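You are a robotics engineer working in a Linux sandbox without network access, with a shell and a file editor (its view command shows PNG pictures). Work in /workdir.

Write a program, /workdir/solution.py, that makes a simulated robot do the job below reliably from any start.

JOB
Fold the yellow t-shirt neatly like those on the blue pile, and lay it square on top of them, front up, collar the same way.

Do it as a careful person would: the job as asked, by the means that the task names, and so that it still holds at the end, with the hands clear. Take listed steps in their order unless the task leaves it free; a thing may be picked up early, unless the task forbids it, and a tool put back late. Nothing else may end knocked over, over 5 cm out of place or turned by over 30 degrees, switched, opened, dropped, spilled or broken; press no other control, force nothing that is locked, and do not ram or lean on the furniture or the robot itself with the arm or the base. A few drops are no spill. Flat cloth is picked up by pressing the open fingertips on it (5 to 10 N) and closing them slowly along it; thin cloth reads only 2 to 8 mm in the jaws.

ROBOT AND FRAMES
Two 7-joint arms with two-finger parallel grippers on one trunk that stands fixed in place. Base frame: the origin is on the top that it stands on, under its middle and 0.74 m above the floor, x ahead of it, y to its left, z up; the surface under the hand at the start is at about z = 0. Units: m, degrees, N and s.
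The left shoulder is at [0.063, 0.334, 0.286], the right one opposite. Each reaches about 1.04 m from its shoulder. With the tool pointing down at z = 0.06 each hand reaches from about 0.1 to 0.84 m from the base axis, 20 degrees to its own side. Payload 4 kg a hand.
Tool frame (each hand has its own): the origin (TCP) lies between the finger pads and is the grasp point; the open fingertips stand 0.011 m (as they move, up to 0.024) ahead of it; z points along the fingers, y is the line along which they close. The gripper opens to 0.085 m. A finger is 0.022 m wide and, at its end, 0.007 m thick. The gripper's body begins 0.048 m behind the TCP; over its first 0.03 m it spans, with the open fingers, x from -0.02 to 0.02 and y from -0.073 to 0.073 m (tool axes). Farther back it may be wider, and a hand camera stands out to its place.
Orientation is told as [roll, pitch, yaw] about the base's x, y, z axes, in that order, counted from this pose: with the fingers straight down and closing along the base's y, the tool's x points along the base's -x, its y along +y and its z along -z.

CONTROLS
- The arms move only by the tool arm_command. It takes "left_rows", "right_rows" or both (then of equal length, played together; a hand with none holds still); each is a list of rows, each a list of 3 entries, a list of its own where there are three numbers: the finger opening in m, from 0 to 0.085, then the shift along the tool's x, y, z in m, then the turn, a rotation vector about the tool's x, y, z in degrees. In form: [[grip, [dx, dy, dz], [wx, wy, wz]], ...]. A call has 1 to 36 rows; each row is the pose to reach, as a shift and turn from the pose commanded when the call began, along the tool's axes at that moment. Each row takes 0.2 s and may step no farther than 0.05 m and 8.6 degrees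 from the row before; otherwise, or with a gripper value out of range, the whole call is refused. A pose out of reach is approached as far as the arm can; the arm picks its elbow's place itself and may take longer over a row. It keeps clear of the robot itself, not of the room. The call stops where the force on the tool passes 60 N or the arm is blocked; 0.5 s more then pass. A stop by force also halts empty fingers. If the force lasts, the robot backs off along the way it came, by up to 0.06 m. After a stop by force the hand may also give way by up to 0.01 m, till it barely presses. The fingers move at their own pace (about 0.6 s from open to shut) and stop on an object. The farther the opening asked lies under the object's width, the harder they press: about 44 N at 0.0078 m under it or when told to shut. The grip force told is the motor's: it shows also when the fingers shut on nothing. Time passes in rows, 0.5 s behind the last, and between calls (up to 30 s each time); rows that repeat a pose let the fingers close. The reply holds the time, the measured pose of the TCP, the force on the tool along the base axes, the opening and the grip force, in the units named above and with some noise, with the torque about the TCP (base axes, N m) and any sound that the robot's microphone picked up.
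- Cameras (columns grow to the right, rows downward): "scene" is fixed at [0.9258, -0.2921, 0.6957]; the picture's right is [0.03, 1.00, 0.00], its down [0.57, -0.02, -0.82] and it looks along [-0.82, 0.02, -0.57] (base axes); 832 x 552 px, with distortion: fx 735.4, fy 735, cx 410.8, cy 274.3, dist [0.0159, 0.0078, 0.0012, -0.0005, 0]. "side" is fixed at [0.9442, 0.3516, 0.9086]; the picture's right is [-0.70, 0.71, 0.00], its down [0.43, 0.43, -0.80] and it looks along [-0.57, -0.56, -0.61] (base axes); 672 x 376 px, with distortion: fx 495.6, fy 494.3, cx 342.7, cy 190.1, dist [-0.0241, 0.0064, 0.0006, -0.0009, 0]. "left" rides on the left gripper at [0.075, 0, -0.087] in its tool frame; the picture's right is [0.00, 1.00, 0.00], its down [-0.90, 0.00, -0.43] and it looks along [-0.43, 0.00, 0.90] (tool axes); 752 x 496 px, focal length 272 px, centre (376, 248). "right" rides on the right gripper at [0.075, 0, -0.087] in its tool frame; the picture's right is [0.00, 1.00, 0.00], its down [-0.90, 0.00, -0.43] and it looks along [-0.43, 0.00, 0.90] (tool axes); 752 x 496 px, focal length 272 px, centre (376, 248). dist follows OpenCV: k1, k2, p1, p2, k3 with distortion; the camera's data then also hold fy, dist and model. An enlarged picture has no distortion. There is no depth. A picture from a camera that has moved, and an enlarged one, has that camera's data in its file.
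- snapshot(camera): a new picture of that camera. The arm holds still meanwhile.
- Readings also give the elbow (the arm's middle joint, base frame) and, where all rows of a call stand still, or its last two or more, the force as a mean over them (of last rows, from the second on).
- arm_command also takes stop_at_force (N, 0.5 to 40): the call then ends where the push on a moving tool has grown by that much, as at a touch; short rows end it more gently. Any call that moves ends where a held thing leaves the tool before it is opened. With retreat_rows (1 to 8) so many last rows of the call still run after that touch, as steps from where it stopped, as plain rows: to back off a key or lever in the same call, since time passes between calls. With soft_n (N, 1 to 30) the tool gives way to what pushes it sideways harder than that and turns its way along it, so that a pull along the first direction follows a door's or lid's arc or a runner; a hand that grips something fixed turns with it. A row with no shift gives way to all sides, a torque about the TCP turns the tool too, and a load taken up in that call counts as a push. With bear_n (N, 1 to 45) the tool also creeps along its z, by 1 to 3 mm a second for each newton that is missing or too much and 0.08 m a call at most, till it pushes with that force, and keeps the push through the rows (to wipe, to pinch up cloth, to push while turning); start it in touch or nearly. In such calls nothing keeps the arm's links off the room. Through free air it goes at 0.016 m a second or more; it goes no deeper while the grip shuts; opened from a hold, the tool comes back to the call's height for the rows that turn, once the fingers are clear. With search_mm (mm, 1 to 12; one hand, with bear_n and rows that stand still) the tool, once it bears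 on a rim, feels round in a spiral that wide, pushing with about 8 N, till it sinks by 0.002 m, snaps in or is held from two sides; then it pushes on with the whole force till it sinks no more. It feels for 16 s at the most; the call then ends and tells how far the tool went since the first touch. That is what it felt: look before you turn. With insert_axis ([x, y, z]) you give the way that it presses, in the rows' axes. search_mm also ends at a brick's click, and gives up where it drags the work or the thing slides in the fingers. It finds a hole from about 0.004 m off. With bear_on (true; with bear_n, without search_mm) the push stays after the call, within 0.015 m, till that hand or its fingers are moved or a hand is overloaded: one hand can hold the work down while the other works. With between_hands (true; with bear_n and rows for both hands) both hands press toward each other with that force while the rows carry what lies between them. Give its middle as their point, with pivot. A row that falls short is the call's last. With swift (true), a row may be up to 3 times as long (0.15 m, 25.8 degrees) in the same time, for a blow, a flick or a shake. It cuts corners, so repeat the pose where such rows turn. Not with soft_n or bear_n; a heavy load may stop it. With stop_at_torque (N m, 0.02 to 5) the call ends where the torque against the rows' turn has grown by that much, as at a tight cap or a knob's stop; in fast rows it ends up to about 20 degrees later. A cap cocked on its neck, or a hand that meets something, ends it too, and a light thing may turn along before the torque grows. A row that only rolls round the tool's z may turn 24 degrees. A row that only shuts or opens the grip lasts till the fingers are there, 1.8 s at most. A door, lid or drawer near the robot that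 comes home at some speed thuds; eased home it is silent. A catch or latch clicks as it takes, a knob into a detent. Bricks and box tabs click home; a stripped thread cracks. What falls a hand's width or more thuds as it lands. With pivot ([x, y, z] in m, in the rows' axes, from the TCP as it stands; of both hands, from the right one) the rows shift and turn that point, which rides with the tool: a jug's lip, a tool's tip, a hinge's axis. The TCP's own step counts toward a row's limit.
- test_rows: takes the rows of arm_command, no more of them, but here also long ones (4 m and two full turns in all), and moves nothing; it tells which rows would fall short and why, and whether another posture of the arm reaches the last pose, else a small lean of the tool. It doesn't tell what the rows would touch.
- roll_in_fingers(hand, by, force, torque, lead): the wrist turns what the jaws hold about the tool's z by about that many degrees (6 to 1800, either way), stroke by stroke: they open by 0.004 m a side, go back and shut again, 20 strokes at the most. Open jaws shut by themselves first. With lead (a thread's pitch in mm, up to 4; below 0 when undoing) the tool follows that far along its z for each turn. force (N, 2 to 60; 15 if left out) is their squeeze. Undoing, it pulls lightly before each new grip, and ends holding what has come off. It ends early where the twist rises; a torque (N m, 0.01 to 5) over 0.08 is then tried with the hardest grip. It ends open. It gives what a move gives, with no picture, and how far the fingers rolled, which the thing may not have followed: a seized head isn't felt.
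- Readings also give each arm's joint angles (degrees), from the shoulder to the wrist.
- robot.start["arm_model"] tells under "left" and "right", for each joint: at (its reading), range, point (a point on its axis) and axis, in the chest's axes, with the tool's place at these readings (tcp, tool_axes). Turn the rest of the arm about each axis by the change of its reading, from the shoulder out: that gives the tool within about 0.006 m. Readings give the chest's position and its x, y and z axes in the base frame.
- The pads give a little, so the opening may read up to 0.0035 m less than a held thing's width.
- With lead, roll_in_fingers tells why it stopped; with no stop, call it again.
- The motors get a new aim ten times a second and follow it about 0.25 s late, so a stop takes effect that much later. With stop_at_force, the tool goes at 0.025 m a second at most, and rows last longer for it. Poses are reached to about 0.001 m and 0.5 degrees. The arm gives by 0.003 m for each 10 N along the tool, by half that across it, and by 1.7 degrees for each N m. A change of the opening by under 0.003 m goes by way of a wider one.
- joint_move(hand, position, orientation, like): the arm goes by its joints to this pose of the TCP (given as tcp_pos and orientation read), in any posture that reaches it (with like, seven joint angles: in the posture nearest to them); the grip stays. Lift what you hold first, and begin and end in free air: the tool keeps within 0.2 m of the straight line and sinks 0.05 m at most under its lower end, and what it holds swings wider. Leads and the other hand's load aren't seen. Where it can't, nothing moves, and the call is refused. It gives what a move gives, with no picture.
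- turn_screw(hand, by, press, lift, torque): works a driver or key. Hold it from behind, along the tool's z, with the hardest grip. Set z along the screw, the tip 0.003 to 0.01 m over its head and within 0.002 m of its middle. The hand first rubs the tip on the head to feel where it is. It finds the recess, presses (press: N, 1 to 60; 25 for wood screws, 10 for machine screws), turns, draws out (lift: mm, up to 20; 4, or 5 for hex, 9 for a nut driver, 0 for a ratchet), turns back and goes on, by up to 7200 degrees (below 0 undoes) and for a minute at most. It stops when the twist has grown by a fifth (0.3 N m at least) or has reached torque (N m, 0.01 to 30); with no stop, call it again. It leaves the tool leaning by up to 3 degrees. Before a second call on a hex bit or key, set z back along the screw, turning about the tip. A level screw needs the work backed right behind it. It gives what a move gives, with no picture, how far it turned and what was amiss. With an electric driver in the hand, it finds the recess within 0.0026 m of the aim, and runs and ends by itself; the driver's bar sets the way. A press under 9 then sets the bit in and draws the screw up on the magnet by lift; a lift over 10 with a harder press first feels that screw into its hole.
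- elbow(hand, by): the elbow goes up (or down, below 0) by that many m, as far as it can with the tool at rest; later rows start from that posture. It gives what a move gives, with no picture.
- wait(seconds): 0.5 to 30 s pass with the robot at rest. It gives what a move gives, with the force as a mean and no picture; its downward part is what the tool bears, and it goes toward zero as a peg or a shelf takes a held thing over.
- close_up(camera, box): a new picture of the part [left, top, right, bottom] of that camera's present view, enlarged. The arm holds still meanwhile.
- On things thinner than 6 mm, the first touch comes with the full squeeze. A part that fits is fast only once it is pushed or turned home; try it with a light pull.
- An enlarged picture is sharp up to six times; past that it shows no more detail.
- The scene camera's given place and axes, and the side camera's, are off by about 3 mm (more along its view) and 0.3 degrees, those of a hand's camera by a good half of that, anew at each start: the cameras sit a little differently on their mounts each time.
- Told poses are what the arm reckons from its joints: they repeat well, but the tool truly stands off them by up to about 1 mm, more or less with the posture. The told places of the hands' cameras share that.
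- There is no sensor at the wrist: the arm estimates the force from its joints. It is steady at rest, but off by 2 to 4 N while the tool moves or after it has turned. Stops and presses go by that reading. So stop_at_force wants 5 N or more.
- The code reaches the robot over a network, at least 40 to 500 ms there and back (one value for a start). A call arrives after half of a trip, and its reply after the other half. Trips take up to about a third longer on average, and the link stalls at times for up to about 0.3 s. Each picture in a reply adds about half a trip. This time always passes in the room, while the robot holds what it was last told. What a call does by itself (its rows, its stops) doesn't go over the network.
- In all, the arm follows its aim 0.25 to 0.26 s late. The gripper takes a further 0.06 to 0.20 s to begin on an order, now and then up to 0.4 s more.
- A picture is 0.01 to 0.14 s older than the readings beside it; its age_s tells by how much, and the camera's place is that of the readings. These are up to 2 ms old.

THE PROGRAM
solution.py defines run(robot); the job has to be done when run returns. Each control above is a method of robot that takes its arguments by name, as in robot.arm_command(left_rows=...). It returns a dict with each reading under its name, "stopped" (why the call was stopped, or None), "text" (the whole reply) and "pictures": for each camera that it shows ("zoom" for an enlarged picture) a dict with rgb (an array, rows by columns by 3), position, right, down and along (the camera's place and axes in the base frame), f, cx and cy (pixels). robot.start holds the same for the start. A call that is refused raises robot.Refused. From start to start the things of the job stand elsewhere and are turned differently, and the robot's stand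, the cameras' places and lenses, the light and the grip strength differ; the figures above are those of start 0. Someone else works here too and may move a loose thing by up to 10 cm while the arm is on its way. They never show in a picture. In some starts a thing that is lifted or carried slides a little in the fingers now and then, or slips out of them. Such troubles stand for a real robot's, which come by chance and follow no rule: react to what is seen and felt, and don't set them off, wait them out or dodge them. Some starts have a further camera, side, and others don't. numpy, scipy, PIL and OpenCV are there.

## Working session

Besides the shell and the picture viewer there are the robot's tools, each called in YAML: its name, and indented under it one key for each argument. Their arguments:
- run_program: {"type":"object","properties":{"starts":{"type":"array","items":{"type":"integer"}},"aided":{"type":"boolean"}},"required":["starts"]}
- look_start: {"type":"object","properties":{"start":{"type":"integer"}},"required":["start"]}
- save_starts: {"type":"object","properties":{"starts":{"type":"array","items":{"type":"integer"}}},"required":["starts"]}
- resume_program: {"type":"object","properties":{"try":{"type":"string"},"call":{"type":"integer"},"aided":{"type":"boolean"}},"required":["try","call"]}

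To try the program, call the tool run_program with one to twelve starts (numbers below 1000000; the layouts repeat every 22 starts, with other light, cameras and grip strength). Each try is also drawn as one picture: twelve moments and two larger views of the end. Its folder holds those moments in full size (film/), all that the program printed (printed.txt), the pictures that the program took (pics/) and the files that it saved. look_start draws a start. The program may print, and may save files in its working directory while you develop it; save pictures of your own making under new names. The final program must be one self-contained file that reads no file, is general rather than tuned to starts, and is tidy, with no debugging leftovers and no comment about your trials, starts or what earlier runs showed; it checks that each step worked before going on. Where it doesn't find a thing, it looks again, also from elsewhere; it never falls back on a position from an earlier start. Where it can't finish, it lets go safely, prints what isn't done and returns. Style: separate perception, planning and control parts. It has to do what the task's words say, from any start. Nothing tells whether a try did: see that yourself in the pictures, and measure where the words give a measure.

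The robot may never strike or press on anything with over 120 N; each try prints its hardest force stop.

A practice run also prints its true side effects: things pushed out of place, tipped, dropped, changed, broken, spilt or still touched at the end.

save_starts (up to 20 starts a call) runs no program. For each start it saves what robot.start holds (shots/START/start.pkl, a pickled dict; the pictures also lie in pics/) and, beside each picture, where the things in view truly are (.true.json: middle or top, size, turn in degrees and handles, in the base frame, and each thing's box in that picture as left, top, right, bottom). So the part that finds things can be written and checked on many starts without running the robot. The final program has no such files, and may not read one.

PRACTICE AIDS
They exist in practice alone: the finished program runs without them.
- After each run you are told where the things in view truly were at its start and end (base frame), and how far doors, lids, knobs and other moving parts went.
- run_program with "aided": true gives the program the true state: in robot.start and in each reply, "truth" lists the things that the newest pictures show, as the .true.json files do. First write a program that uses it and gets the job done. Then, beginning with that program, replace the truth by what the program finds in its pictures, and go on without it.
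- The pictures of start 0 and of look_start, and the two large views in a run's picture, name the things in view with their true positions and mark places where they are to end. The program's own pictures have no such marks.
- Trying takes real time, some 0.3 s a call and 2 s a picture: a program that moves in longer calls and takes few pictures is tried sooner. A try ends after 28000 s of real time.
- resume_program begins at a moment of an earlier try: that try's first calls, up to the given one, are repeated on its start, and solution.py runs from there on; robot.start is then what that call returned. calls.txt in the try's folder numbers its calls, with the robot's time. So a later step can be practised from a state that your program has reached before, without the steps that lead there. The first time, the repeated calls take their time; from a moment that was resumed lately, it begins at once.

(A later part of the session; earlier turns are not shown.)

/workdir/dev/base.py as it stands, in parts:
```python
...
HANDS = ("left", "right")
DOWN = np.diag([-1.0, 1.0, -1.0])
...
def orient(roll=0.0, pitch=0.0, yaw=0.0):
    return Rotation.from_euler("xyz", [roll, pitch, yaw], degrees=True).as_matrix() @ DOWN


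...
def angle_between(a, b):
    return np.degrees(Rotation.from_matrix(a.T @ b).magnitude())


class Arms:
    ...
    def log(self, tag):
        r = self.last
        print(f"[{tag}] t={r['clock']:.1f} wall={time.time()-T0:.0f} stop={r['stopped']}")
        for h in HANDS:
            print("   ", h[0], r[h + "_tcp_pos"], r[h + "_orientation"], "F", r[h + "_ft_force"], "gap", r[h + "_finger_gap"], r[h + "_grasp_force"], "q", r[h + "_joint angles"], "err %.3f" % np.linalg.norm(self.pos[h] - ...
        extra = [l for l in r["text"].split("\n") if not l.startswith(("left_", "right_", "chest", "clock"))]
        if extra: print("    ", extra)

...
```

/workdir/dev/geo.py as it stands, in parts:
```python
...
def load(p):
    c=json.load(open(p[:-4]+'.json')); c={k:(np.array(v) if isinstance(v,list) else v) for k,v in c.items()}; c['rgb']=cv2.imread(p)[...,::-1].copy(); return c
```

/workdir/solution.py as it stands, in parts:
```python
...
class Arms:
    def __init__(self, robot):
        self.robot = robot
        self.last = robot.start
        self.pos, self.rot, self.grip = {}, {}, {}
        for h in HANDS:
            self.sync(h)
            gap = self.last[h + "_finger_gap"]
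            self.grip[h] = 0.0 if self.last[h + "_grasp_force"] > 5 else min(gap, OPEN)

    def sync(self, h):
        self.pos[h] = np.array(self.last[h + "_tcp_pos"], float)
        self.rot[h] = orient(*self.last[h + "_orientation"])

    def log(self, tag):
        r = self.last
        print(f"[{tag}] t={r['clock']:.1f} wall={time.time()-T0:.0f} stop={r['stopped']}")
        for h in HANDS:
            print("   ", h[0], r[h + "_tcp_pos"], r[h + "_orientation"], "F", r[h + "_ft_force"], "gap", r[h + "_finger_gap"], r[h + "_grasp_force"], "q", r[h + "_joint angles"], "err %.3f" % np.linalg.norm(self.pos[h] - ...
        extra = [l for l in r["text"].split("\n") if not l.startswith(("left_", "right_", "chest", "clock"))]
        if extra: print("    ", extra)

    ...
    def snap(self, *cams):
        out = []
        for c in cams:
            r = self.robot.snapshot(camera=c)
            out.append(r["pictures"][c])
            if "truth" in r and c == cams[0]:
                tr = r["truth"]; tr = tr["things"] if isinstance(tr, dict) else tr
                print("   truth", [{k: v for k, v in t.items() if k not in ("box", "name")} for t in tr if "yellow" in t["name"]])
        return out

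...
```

View /workdir/dev/m.png

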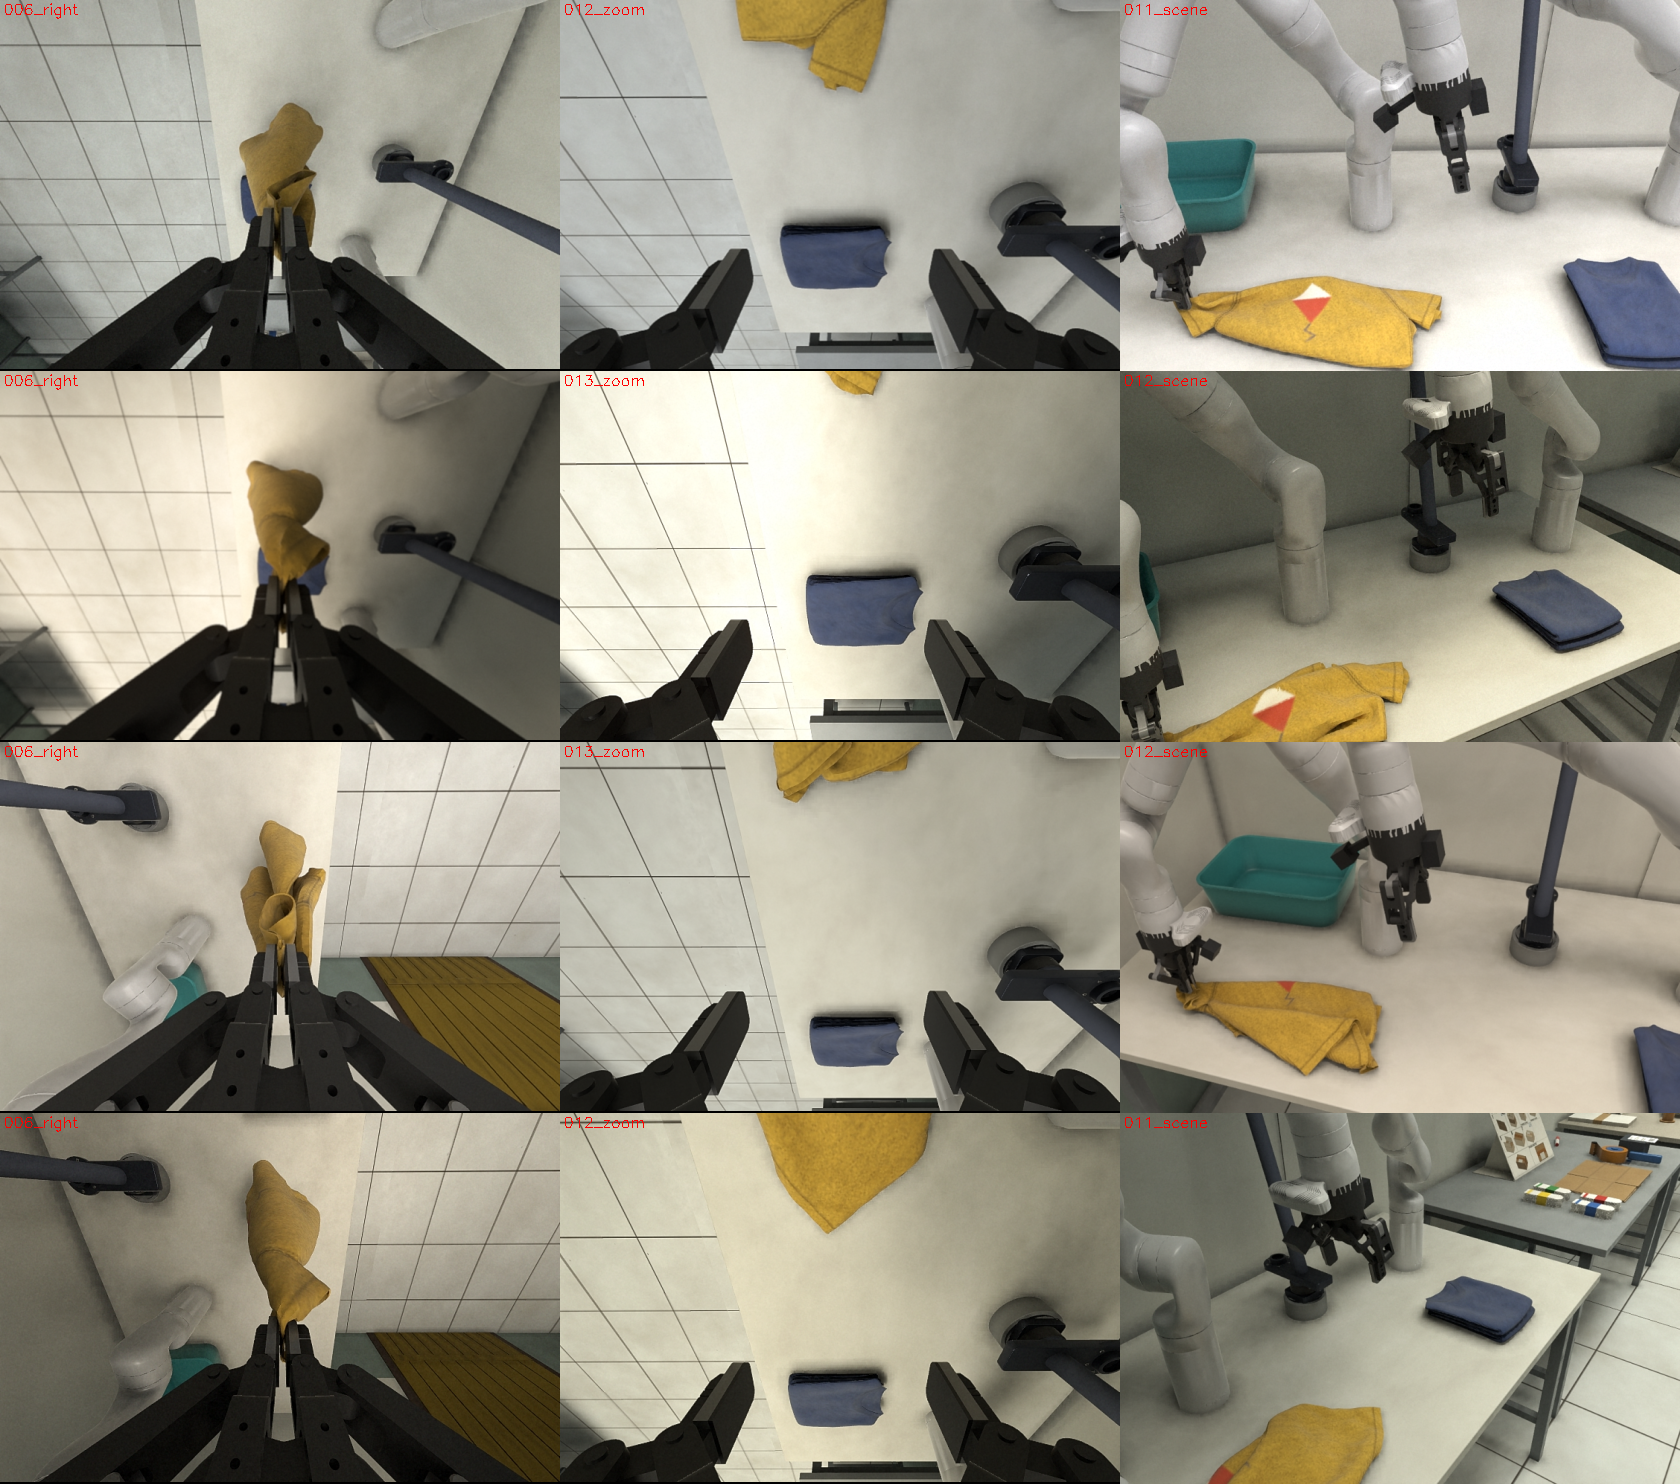

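```bash
cd /workdir && cat >> dev/base.py <<'E'


def u(a): return np.array([np.cos(np.radians(a)), np.sin(np.radians(a))])
def P(xy, z): return np.array([xy[0], xy[1], z], float)
def heading(v): return np.degrees(np.arctan2(v[1], v[0]))


class Chain:
    def __init__(self, model, chest):
        self.at = np.array(model["at"], float)
        self.range = np.array(model["range"], float)
        self.point = np.array(model["point"]) + chest
        self.axis = np.array(model["axis"], float)
        self.axis /= np.linalg.norm(self.axis, axis=1)[:, None]
        self.tcp = np.array(model["tcp"]) + chest
        self.tool = Rotation.from_matrix(np.array(model["tool_axes"]).T).as_matrix()

    def forward(self, q):
        turns = Rotation.from_rotvec(self.axis * np.radians(q - self.at)[:, None]).as_matrix()
        R, t = np.eye(3), np.zeros(3)
        points, axes_ = [], []
        for turn, p, a in zip(turns, self.point, self.axis):
            points.append(R @ p + t); axes_.append(R @ a)
            t = t + R @ (p - turn @ p); R = R @ turn
        return R @ self.tcp + t, R @ self.tool, np.array(points), np.array(axes_)

    def solve(self, pos, rot, seed=None):
        if seed is None:
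            az = heading(np.asarray(pos) - 0.31 * rot[:, 2] - self.point[0])
            best = None
            for q7 in (-150, -90, -30, 30, 90, 150):
                q = np.array([az * self.axis[0, 2], 25, 0, 95, 0, 60, q7], float)
                e = angle_between(self.forward(q)[1], rot)
                if best is None or e < best[0]: best = (e, q)
            seed = best[1]
        q = np.array(seed, float)
        for _ in range(40):
            p, R, pts, ax = self.forward(q)
            err = np.r_[pos - p, 0.3 * Rotation.from_matrix(rot @ R.T).as_rotvec()]
            if np.linalg.norm(err) < 3e-4: break
            J = np.vstack([np.cross(ax, p - pts).T, 0.3 * ax.T]); J[:, 2] = 0
            dq = np.degrees(J.T @ np.linalg.solve(J @ J.T + 1e-4 * np.eye(6), err))
            q = np.clip(q + dq * min(1, 20 / np.abs(dq).max()), *self.range.T)
        return q, np.linalg.norm(err)


def jump(a, h, pos, rot, tag="jump"):
    q, e = a.chain[h].solve(np.array(pos, float), rot)
    rpy = Rotation.from_matrix(rot @ DOWN).as_euler("xyz", degrees=True)
    a.last = a.robot.joint_move(hand=h, position=[float(v) for v in pos], orientation=rpy.tolist(), like=q.tolist())
    a.pos[h], a.rot[h] = np.array(pos, float), rot
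    a.log(tag + " %s %.4f" % (np.round(q), e))
E
cat > dev/t.py <<'E'
exec(open('dev/base.py').read())
d=pickle.load(open('shots/0/start.pkl','rb'))
C={h:Chain(d['arm_model'][h],np.array(d['chest position'])) for h in HANDS}
print(C['right'].forward(np.array([-57.1, 35.7, -10.9, 111.6, 11.1, 33.7, -51.1]))[:2])
print(C['left'].forward(np.array([66.4, 55.6, 7.8, 18.1, -0.3, 117.6, 28.7]))[:2])
for h,p,o in [('right',[.35,-.3,.3],(0,20,180)),('left',[.35,.1,.3],(0,20,180)),('left',[.33,-.2,.02],(0,0,180)),('right',[.26,-.34,.02],(0,0,120)),('left',[.39,-.53,.02],(0,45,110)),('left',[.45,-.2,.45],(0,30,110))]:
    t=time.time();q,e=C[h].solve(np.array(p),orient(*o));print(h,p,np.round(q),e,time.time()-t)
import json
for i in (9,17,18,21):
  for c in ('left','right','side'):
    print(i,[t['centre'] for t in json.load(open(f'shots/{i}/pics/000_{c}.true.json'))['things'] if 'blue' in t['name']][:1])
for i in range(22):
    t=json.load(open(f'shots/{i}/pics/000_scene.true.json'))['things'][0]; k=np.array(t['own_corners'][3][:2]); print(i,k,np.linalg.norm(k-[.06,-.33]).round(3),end='; ')
E
python3 dev/t.py
```

```text
(array([ 0.33005172, -0.64215693,  0.05810243]), array([[-8.14878889e-04, -9.99996565e-01,  2.49100516e-03],
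       [-9.99996423e-01,  8.21219201e-04,  2.54532004e-03],
       [-2.54735696e-03, -2.48892213e-03, -9.99993658e-01]]))
(array([ 0.33169455, -0.19273356,  0.30918325]), array([[-0.00245966, -0.99999289,  0.00285935],
       [-0.97577847,  0.00302556,  0.21874007],
       [-0.21874717, -0.00225206, -0.97577897]]))
right [0.35, -0.3, 0.3] [  9. -15.   0. 124.   4.  52. -11.] 3.6607792229889427e-06 0.0020270347595214844
left [0.35, 0.1, 0.3] [ 51.   0.   0. 111.  19.  57. -60.] 2.7463036317450936e-05 0.0011696815490722656
left [0.33, -0.2, 0.02] [ 63.  56.   0.  73.  -0.  52. -63.] 0.00010828268199057109 0.0011065006256103516
right [0.26, -0.34, 0.02] [ -3.  31.   0. 145.   0.  -3. -57.] 0.08389427135683089 0.005909919738769531
left [0.39, -0.53, 0.02] [69. 79.  0. 34. -3. 22.  4.] 0.00028787467238099905 0.0013241767883300781
left [0.45, -0.2, 0.45] [ 49.  29.   0.  49. -11.  74.  22.] 1.1781717361739851e-05 0.0012383460998535156
9 []
9 []
9 []
17 []
17 []
17 []
18 []
18 []
18 []
21 []
21 []
21 []
0 [ 0.328 -0.347] 0.269; 1 [ 0.3 -0.4] 0.25; 2 [ 0.398 -0.393] 0.344; 3 [ 0.344 -0.19 ] 0.317; 4 [ 0.293 -0.353] 0.234; 5 [ 0.312 -0.291] 0.255; 6 [ 0.238 -0.422] 0.2; 7 [ 0.358 -0.163] 0.342; 8 [ 0.347 -0.098] 0.369; 9 [ 0.355 -0.154] 0.344; 10 [ 0.317 -0.348] 0.258; 11 [ 0.328 -0.499] 0.317; 12 [ 0.421 -0.346] 0.361; 13 [ 0.376 -0.352] 0.317; 14 [ 0.284 -0.278] 0.23; 15 [ 0.309 -0.387] 0.255; 16 [ 0.316 -0.378] 0.26; 17 [ 0.281 -0.35 ] 0.222; 18 [ 0.35  -0.152] 0.34; 19 [ 0.324 -0.322] 0.264; 20 [ 0.31  -0.475] 0.289; 21 [ 0.327 -0.301] 0.269; 
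```

```bash
cd /workdir && cat > dev/base.py <<'E'
import time, json, pickle
from dataclasses import dataclass, replace
import numpy as np
import cv2
from scipy.spatial.transform import Rotation

HANDS = ("left", "right")
DOWN = np.diag([-1.0, 1.0, -1.0])
OPEN = 0.085
T0 = time.time()

def unit(a): return np.array([np.cos(np.radians(a)), np.sin(np.radians(a))])
def at(xy, z): return np.array([xy[0], xy[1], z], float)
def heading(v): return np.degrees(np.arctan2(v[1], v[0]))
def near(angle, to, period=360.0): return to + (angle - to + period / 2) % period - period / 2
def angle_between(a, b): return np.degrees(Rotation.from_matrix(a.T @ b).magnitude())
norm = np.linalg.norm


def tilt_matrix(lean):
    return Rotation.from_rotvec([lean[1], -lean[0], 0.0], degrees=True).as_matrix()


@dataclass
class Pose:
    pos: np.ndarray
    yaw: float
    lean: np.ndarray
    grip: float

    @property
    def rot(self):
        return tilt_matrix(self.lean) @ Rotation.from_euler("z", self.yaw, degrees=True).as_matrix() @ DOWN

    def towards(self, other, t):
        return Pose(*(a + t * (b - a) for a, b in zip(vars(self).values(), vars(other).values())))


class Chain:
    def __init__(self, model, chest):
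        self.at = np.array(model["at"], float)
        self.range = np.array(model["range"], float)
        self.point = np.array(model["point"]) + chest
        self.axis = np.array(model["axis"], float)
        self.axis /= np.linalg.norm(self.axis, axis=1)[:, None]
        self.tcp = np.array(model["tcp"]) + chest
        self.tool = Rotation.from_matrix(np.array(model["tool_axes"]).T).as_matrix()
        self.shoulder = np.r_[self.point[0, :2], self.point[1, 2]]
        self.upper = norm(self.point[3] - self.point[1])
        self.fore = norm(self.point[5] - self.point[3])
        self.hand = norm(self.tcp - self.point[5])

    def forward(self, q):
        turns = Rotation.from_rotvec(self.axis * np.radians(q - self.at)[:, None]).as_matrix()
        R, t = np.eye(3), np.zeros(3)
        points, axes_ = [], []
        for turn, p, a in zip(turns, self.point, self.axis):
            points.append(R @ p + t); axes_.append(R @ a)
            t = t + R @ (p - turn @ p); R = R @ turn
        return R @ self.tcp + t, R @ self.tool, np.array(points), np.array(axes_)

    def solve(self, pose):
        pos, rot = pose.pos, pose.rot
        az = heading(pos - self.hand * rot[:, 2] - self.shoulder)
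        seeds = [np.array([az * self.axis[0, 2], 25, 0, 95, 0, 60, q7], float) for q7 in range(-150, 151, 60)]
        q = min(seeds, key=lambda s: angle_between(self.forward(s)[1], rot))
        for _ in range(40):
            p, R, pts, ax = self.forward(q)
            err = np.r_[pos - p, 0.3 * Rotation.from_matrix(rot @ R.T).as_rotvec()]
            if np.linalg.norm(err) < 3e-4: break
            J = np.vstack([np.cross(ax, p - pts).T, 0.3 * ax.T]); J[:, 2] = 0
            dq = np.degrees(J.T @ np.linalg.solve(J @ J.T + 1e-4 * np.eye(6), err))
            q = np.clip(q + dq * min(1, 20 / np.abs(dq).max()), *self.range.T)
        return q, np.linalg.norm(err)

    def easy(self, pos, leans):
        """Which of these leans leave elbow and wrist well inside their ranges."""
        size = np.radians(norm(leans, axis=1))
        fingers = np.c_[np.radians(leans) * np.sinc(size / np.pi)[:, None], -np.cos(size)]
        wrist = pos - self.hand * fingers - self.shoulder
        d, r = norm(wrist, axis=1), norm(wrist[:, :2], axis=1)
        slope = np.arctan2(wrist[:, 2], r) - np.arccos(np.clip((d * d + self.fore ** 2 - self.upper ** 2) / (2 * d * self.fore), -1, 1))
        forearm = np.c_[wrist[:, :2] * (np.cos(slope) / r)[:, None], np.sin(slope)]
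        return (d > 0.265) & (r > 0.2) & (d < self.upper + self.fore - 0.02) & ((forearm * fingers).sum(1) > np.cos(np.radians(108)))

    def leaned(self, pose, level=False):
        out = heading(pose.pos - self.shoulder)
        way = unit(pose.yaw if level else out)
        steps = np.arange(0, 70, 0.5)
        sign = 1 if norm((pose.pos - self.shoulder)[:2]) > 0.4 or pose.pos[2] > 0.35 else -1
        sign *= 1 if way @ unit(out) >= 0 else -1
        leans = pose.lean + sign * steps[:, None] * way
        return replace(pose, lean=leans[np.argmax(self.easy(pose.pos, leans))])


class Arms:
    def __init__(self, robot):
        self.robot = robot
        self.last = robot.start
        self.chain = {h: Chain(robot.start["arm_model"][h], np.array(robot.start["chest position"])) for h in HANDS}
        self.pose = {}
        for h in HANDS:
            gap = self.last[h + "_finger_gap"]
            self.pose[h] = self.measured(h, 0.0 if self.last[h + "_grasp_force"] > 5 else min(gap, OPEN))

    def measured(self, h, grip):
        pos = np.array(self.last[h + "_tcp_pos"], float)
        rot = Rotation.from_euler("xyz", self.last[h + "_orientation"], degrees=True).as_matrix() @ DOWN
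        z = rot[:, 2]
        lean = unit(heading(z)) * np.degrees(np.arctan2(norm(z[:2]), -z[2]))
        q = self.last[h + "_joint angles"]
        yaw = heading(-(tilt_matrix(lean).T @ rot)[:, 0])
        ch = self.chain[h]
        guess = heading(pos - ch.shoulder) + 180 + q[6] * ch.axis[0, 2]
        return Pose(pos, near(yaw, self.pose[h].yaw if h in self.pose else guess), lean, grip)

    def log(self, tag):
        r = self.last
        print(f"[{tag}] t={r['clock']:.1f} wall={time.time()-T0:.0f}" + (f" STOP={r['stopped']}" if r['stopped'] else ""))
        for h in HANDS:
            print("   ", h[0], np.round(r[h + "_tcp_pos"], 4), "yaw %.0f" % self.pose[h].yaw, np.round(self.pose[h].lean), "F", r[h + "_ft_force"], "gap", r[h + "_finger_gap"], r[h + "_grasp_force"], "q", np.round(r[h + "_joint angles"]).astype(int), "err %.4f" % np.linalg.norm(self.pose[h].pos - r[h + "_tcp_pos"]))
        extra = [l for l in r["text"].split("\n") if not l.startswith(("left_", "right_", "chest", "clock")) and "joints allow" not in l]
        if extra: print("    NOTE", extra)

    def to(self, h, pos=None, yaw=None, grip=None, lean=(0, 0), level=False):
        now = self.pose[h]
        pose = Pose(now.pos if pos is None else np.array(pos, float), now.yaw if yaw is None else yaw, np.array(lean, float), now.grip if grip is None else grip)
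        return self.chain[h].leaned(pose, level)

    def play(self, paths, tag="", **opts):
        n = len(next(iter(paths.values())))
        for i in range(0, n, 36):
            args = {}
            for h, p in paths.items():
                R0, p0 = self.pose[h].rot, self.pose[h].pos
                args[h + "_rows"] = [[float(np.clip(q.grip, 0, OPEN)), (R0.T @ (q.pos - p0)).tolist(), Rotation.from_matrix(R0.T @ q.rot).as_rotvec(degrees=True).tolist()] for q in p[i:i + 36]]
            self.last = self.robot.arm_command(**args, **opts)
            for h, p in paths.items():
                self.pose[h] = p[i:i + 36][-1]
            self.log(tag)
            short = "out of reach" in self.last["text"]
            for h in paths:
                if self.last["stopped"] or "bear_n" in opts or short:
                    self.pose[h] = self.measured(h, self.pose[h].grip)
            if self.last["stopped"] or short:
                return False
        return True

    def move(self, *legs, step=0.048, turn=8.0, hold=0, tag="", **opts):
        hands = [h for h in HANDS if any(h in leg for leg in legs)]
        cur = {h: self.pose[h] for h in hands}
        paths = {h: [] for h in hands}
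        for leg in legs:
            goal = {h: leg.get(h, cur[h]) for h in hands}
            n = max(max(norm(goal[h].pos - cur[h].pos) / leg.get("step", step), np.hypot(goal[h].yaw - cur[h].yaw, norm(goal[h].lean - cur[h].lean)) / turn) for h in hands)
            n = max(leg.get("rows", 1), int(np.ceil(n)))
            for _ in range(30):
                part = {h: [cur[h]] + [self.chain[h].leaned(cur[h].towards(goal[h], k / n)) for k in range(1, n)] + [goal[h]] for h in hands}
                if max(angle_between(p.rot, q.rot) for h in hands for p, q in zip(part[h], part[h][1:])) < turn * 1.06:
                    break
                n += 1 + n // 8
            for h in hands:
                paths[h] += part[h][1:]
            cur = goal
        for h in hands:
            paths[h] += [paths[h][-1]] * hold
        return self.play(paths, tag=tag, **opts)

    def jump(self, h, pose, tag="jump"):
        q, e = self.chain[h].solve(pose)
        rpy = Rotation.from_matrix(pose.rot @ DOWN).as_euler("xyz", degrees=True)
        self.last = self.robot.joint_move(hand=h, position=pose.pos.tolist(), orientation=rpy.tolist(), like=q.tolist())
        self.pose[h] = replace(pose, grip=self.pose[h].grip)
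        self.log(tag + " %s %.4f" % (np.round(q), e))

    def snap(self, *cams):
        out = []
        for c in cams:
            r = self.robot.snapshot(camera=c)
            out.append(r["pictures"][c])
            for t in r.get("truth", []):
                if "yellow" in t["name"]: self.shirt = t
                if "blue" in t["name"] and t["centre"][2] > 0.02: self.pile = np.array(t["centre"])
        if hasattr(self, "shirt"): print("    truth", {k: v for k, v in self.shirt.items() if k in ("own_corners", "neck", "lies_open", "top_z")})
        return out

    def pinch(self, spots, gap=0.04, rows=2, thick=0.0, via=0.10, leans={}):
        """spots: hand -> (xy, yaw)"""
        def leg(z, g): return {h: self.to(h, at(xy, z), yaw, g, lean=leans.get(h, (0, 0)), level=True) for h, (xy, yaw) in spots.items()}
        def low(tip, g):
            out = leg(0.024, g)
            for p in out.values():
                t = np.radians(norm(p.lean))
                p.pos = at(p.pos[:2] - unit(heading(p.lean)) * (0.024 * np.sin(t) - 0.006 * np.sin(2 * t)), tip * np.cos(t) + 0.011 * np.sin(t) + thick)
            return out
        self.move(leg(via, gap), low(0.034, gap), dict(low(0.0215, gap), rows=2), dict(low(0.024, 0.0), rows=rows), tag="pinch")

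    def release(self, hands, up=0.08, gap=0.04):
        o = {h: replace(self.pose[h], grip=gap) for h in hands}
        self.move(o, {h: self.to(h, p.pos + [0, 0, up], grip=gap) for h, p in o.items()}, tag="release")
E
cat > dev/e3.py <<'E'

def run(robot):
    a = Arms(robot); L, R = HANDS
    t = robot.start["truth"][0]
    c = np.array(t["centre"][:2]); k = np.array(t["own_corners"][3][:2])
    idx = int(np.argmin([abs(c[1] - y) for y in (-0.252, -0.289, -0.099, -0.065, -0.395, -0.247, -0.266, -0.371)]))
    a.jump(R, a.to(R, [0.43, c[1] - 0.05, 0.3], 180, lean=(10, 0)))
    a.jump(L, a.to(L, [0.43, c[1] + 0.38, 0.3], 180, lean=(10, 0)))
    a.snap(R, L)
    E, Yp = a.pile[0] + 0.18, a.pile[1]
    y0 = min(Yp - 0.12, 0.1)
    t = a.shirt
    c = np.array(t["centre"][:2]); k = np.array(t["own_corners"][3][:2])
    n = heading(k - c) + 24
    g = k + 0.010 * unit(n + 90) + 0.003 * unit(n)
    print("idx", idx, "n", n, "g", g, E, Yp)
    a.pinch({R: (g, n + 180)}, rows=1 + idx % 2, via=0.13)
    X = E - 0.17
    a.move({R: a.to(R, at(g, 0.2))}, {R: a.to(R, [X, y0 - 0.03, 0.51], 90)}, {R: a.to(R, [X, y0 - 0.2, 0.29], 90)}, {R: a.to(R, [X, y0 - 0.38, 0.13], 90)}, {R: a.to(R, [X, y0 - 0.5, 0.06], 90), L: a.to(L, [X + 0.12, y0 - 0.1, 0.22], 180, lean=(10, 0))}, tag="lay1")
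    a.snap(L)
    oc = np.array(a.shirt["own_corners"])[:, :2]
    d = heading(oc[2] - oc[3])
    a.pinch({L: (oc[2], d + (90 if idx % 4 < 2 else 160))}, rows=1 + idx % 2)
    yl = a.pose[L].yaw - d + 90
    yc = y0 - 0.28
    def both(x, z, w=0.21): return {L: a.to(L, [x, yc + w, z], yl), R: a.to(R, [x, yc - w, z])}
    a.move(both(X + 0.05, 0.2, 0.205), both(E + 0.02, 0.43), hold=1, tag="hang2")
    a.snap("scene", L)
    a.move(both(E + 0.05, 0.3), both(E - 0.15, 0.26), both(E - 0.27, 0.18), tag="lay2")
    a.snap("side", L)
    if idx < 4:
        o = replace(a.pose[R], grip=0.04)
        a.move({R: o}, {R: a.to(R, [E - 0.02, yc - 0.05, 0.25], 130, grip=0.04)}, tag="look2")
        a.snap(R)
        oc = np.array(a.shirt["own_corners"])[:, :2]
        a.move({L: a.to(L, a.pose[L].pos + [0.03, 0.08, 0.0])}, tag="aside")
        a.pinch({R: (oc[1], 180)})
        def both(x, z): return {L: a.to(L, [x, y0 - 0.12, z + 0.06], yl - 90), R: a.to(R, [x, y0 - 0.12 - 0.31, z], 90)}
        a.move({L: a.to(L, [E - 0.2, y0 - 0.02, 0.36], yl - 30), R: a.to(R, [E - 0.02, y0 - 0.24, 0.3], 135)}, both(E + 0.03, 0.42), hold=1, tag="hang3")
        a.snap("scene", "side")
        a.move(both(E + 0.06, 0.25), both(E - 0.12, 0.2), both(0.2, 0.12), tag="lay3")
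        a.snap(R, L, "scene", "side")
    else:
        a.move(both(0.2, 0.07), tag="lower")
        a.release(HANDS)
        a.move({L: a.to(L, [E, yc + 0.15, 0.25], 180), R: a.to(R, [E, yc - 0.15, 0.25], 180)}, tag="look2")
        a.snap(R, L)
        oc = np.array(a.shirt["own_corners"])[:, :2]
        a.pinch({L: (oc[1], 180), R: (oc[0], 180)})
        w = max(norm(oc[1] - oc[0]) / 2, 0.145)
        a.move(both(E - 0.1, 0.25, w), both(E + 0.03, 0.48, w), hold=1, tag="hang3")
        a.snap("scene", "side")
        a.move(both(E + 0.06, 0.33, w), both(E - 0.12, 0.33, w), both(E - 0.25, 0.27, w), tag="lay3")
        a.snap(R, L, "scene", "side")
E
cat dev/base.py dev/e3.py > solution.py
cat > dev/mock.py <<'E'
"""Kinematic stand-in for the robot, to catch coding errors offline."""
import pickle, json, copy, sys, importlib.util
import numpy as np
from scipy.spatial.transform import Rotation
DOWN=np.diag([-1.,1,-1])
class Refused(Exception): pass
class Mock:
    Refused=Refused
    def __init__(s,n,S):
        s.S=S; s.start=pickle.load(open(f'shots/{n}/start.pkl','rb'))
        s.start['truth']=json.load(open(f'shots/{n}/pics/000_scene.true.json'))['things']
        s.st={k:v for k,v in s.start.items()}; s.t=0
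        s.p={h:np.array(s.start[h+'_tcp_pos']) for h in S.HANDS}
        s.R={h:Rotation.from_euler('xyz',s.start[h+'_orientation'],degrees=True).as_matrix()@DOWN for h in S.HANDS}
        s.g={h:.085 for h in S.HANDS}
        s.C={h:S.Chain(s.start['arm_model'][h],np.array(s.start['chest position'])) for h in S.HANDS}
    def reply(s,note=''):
        r=dict(s.st); r['clock']=s.t; r['text']=note
        for h in s.p:
            r[h+'_tcp_pos']=s.p[h].tolist(); r[h+'_orientation']=Rotation.from_matrix(s.R[h]@DOWN).as_euler('xyz',degrees=True).tolist(); r[h+'_finger_gap']=max(s.g[h],.004)
            r[h+'_joint angles']=s.ik(h)[0].tolist()
        return r
    def ik(s,h):
        class P: pos=s.p[h]; rot=s.R[h]
        return s.C[h].solve(P)
    def arm_command(s,left_rows=None,right_rows=None,swift=False,**k):
        note=''
        for h,rows in (('left',left_rows),('right',right_rows)):
            if not rows: continue
            assert len(rows)<=36
            p0,R0=s.p[h],s.R[h]
            for i,(g,d,w) in enumerate(rows):
                assert 0<=g<=.085
                p=p0+R0@d; R=R0@Rotation.from_rotvec(w,degrees=True).as_matrix()
                m=3 if swift else 1
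                if np.linalg.norm(p-s.p[h])>.05*m or s.S.angle_between(R,s.R[h])>8.6*m: raise Refused(f'{h} row {i} {np.linalg.norm(p-s.p[h])} {s.S.angle_between(R,s.R[h])}')
                s.p[h],s.R[h],s.g[h]=p,R,g
                q,e=s.ik(h)
                if e>.002: note+=f'IK {h} row {i} {np.round(p,2)} {np.round(q)} {e:.3f}; '
        s.t+=.2*len(left_rows or right_rows)+.7
        return s.reply(note)
    def joint_move(s,hand,position,orientation,like=None):
        s.p[hand]=np.array(position); s.R[hand]=Rotation.from_euler('xyz',orientation,degrees=True).as_matrix()@DOWN; s.t+=3
        return s.reply()
    def snapshot(s,camera): s.t+=.3; return s.reply()
if __name__=='__main__':
    sys.path.insert(0,'.'); import solution as S
    S.run(Mock(int(sys.argv[1]),S))
E
for s in 0 20; do python3 dev/mock.py $s | grep -E "^\[|IK|Error" | cut -c1-250; done
```

```text
[jump [  5.   3.   0. 106.   1.  61.  -5.] 0.0000] t=3.0 wall=0
[jump [ 32.  10.   0.  97.   6.  64. -35.] 0.0002] t=6.0 wall=0
[pinch] t=9.5 wall=0
[lay1] t=16.6 wall=0
[pinch] t=20.0 wall=0
[hang2] t=23.3 wall=0
[lay2] t=27.0 wall=0
[look2] t=29.9 wall=0
[aside] t=31.3 wall=0
[pinch] t=34.6 wall=0
[hang3] t=38.9 wall=0
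[lay3] t=42.8 wall=0
[jump [-16.   4.   0. 104.  -3.  62.  18.] 0.0000] t=3.0 wall=0
[jump [ 45.  20.   0.  84.   8.  69. -48.] 0.0000] t=6.0 wall=0
[pinch] t=10.3 wall=0
[lay1] t=17.2 wall=0
[pinch] t=21.6 wall=0
[hang2] t=24.7 wall=0
[lay2] t=28.4 wall=0
[lower] t=30.3 wall=0
[release] t=31.6 wall=0
[look2] t=34.7 wall=0
[pinch] t=38.4 wall=0
[hang3] t=42.3 wall=0
[lay3] t=45.8 wall=0
```

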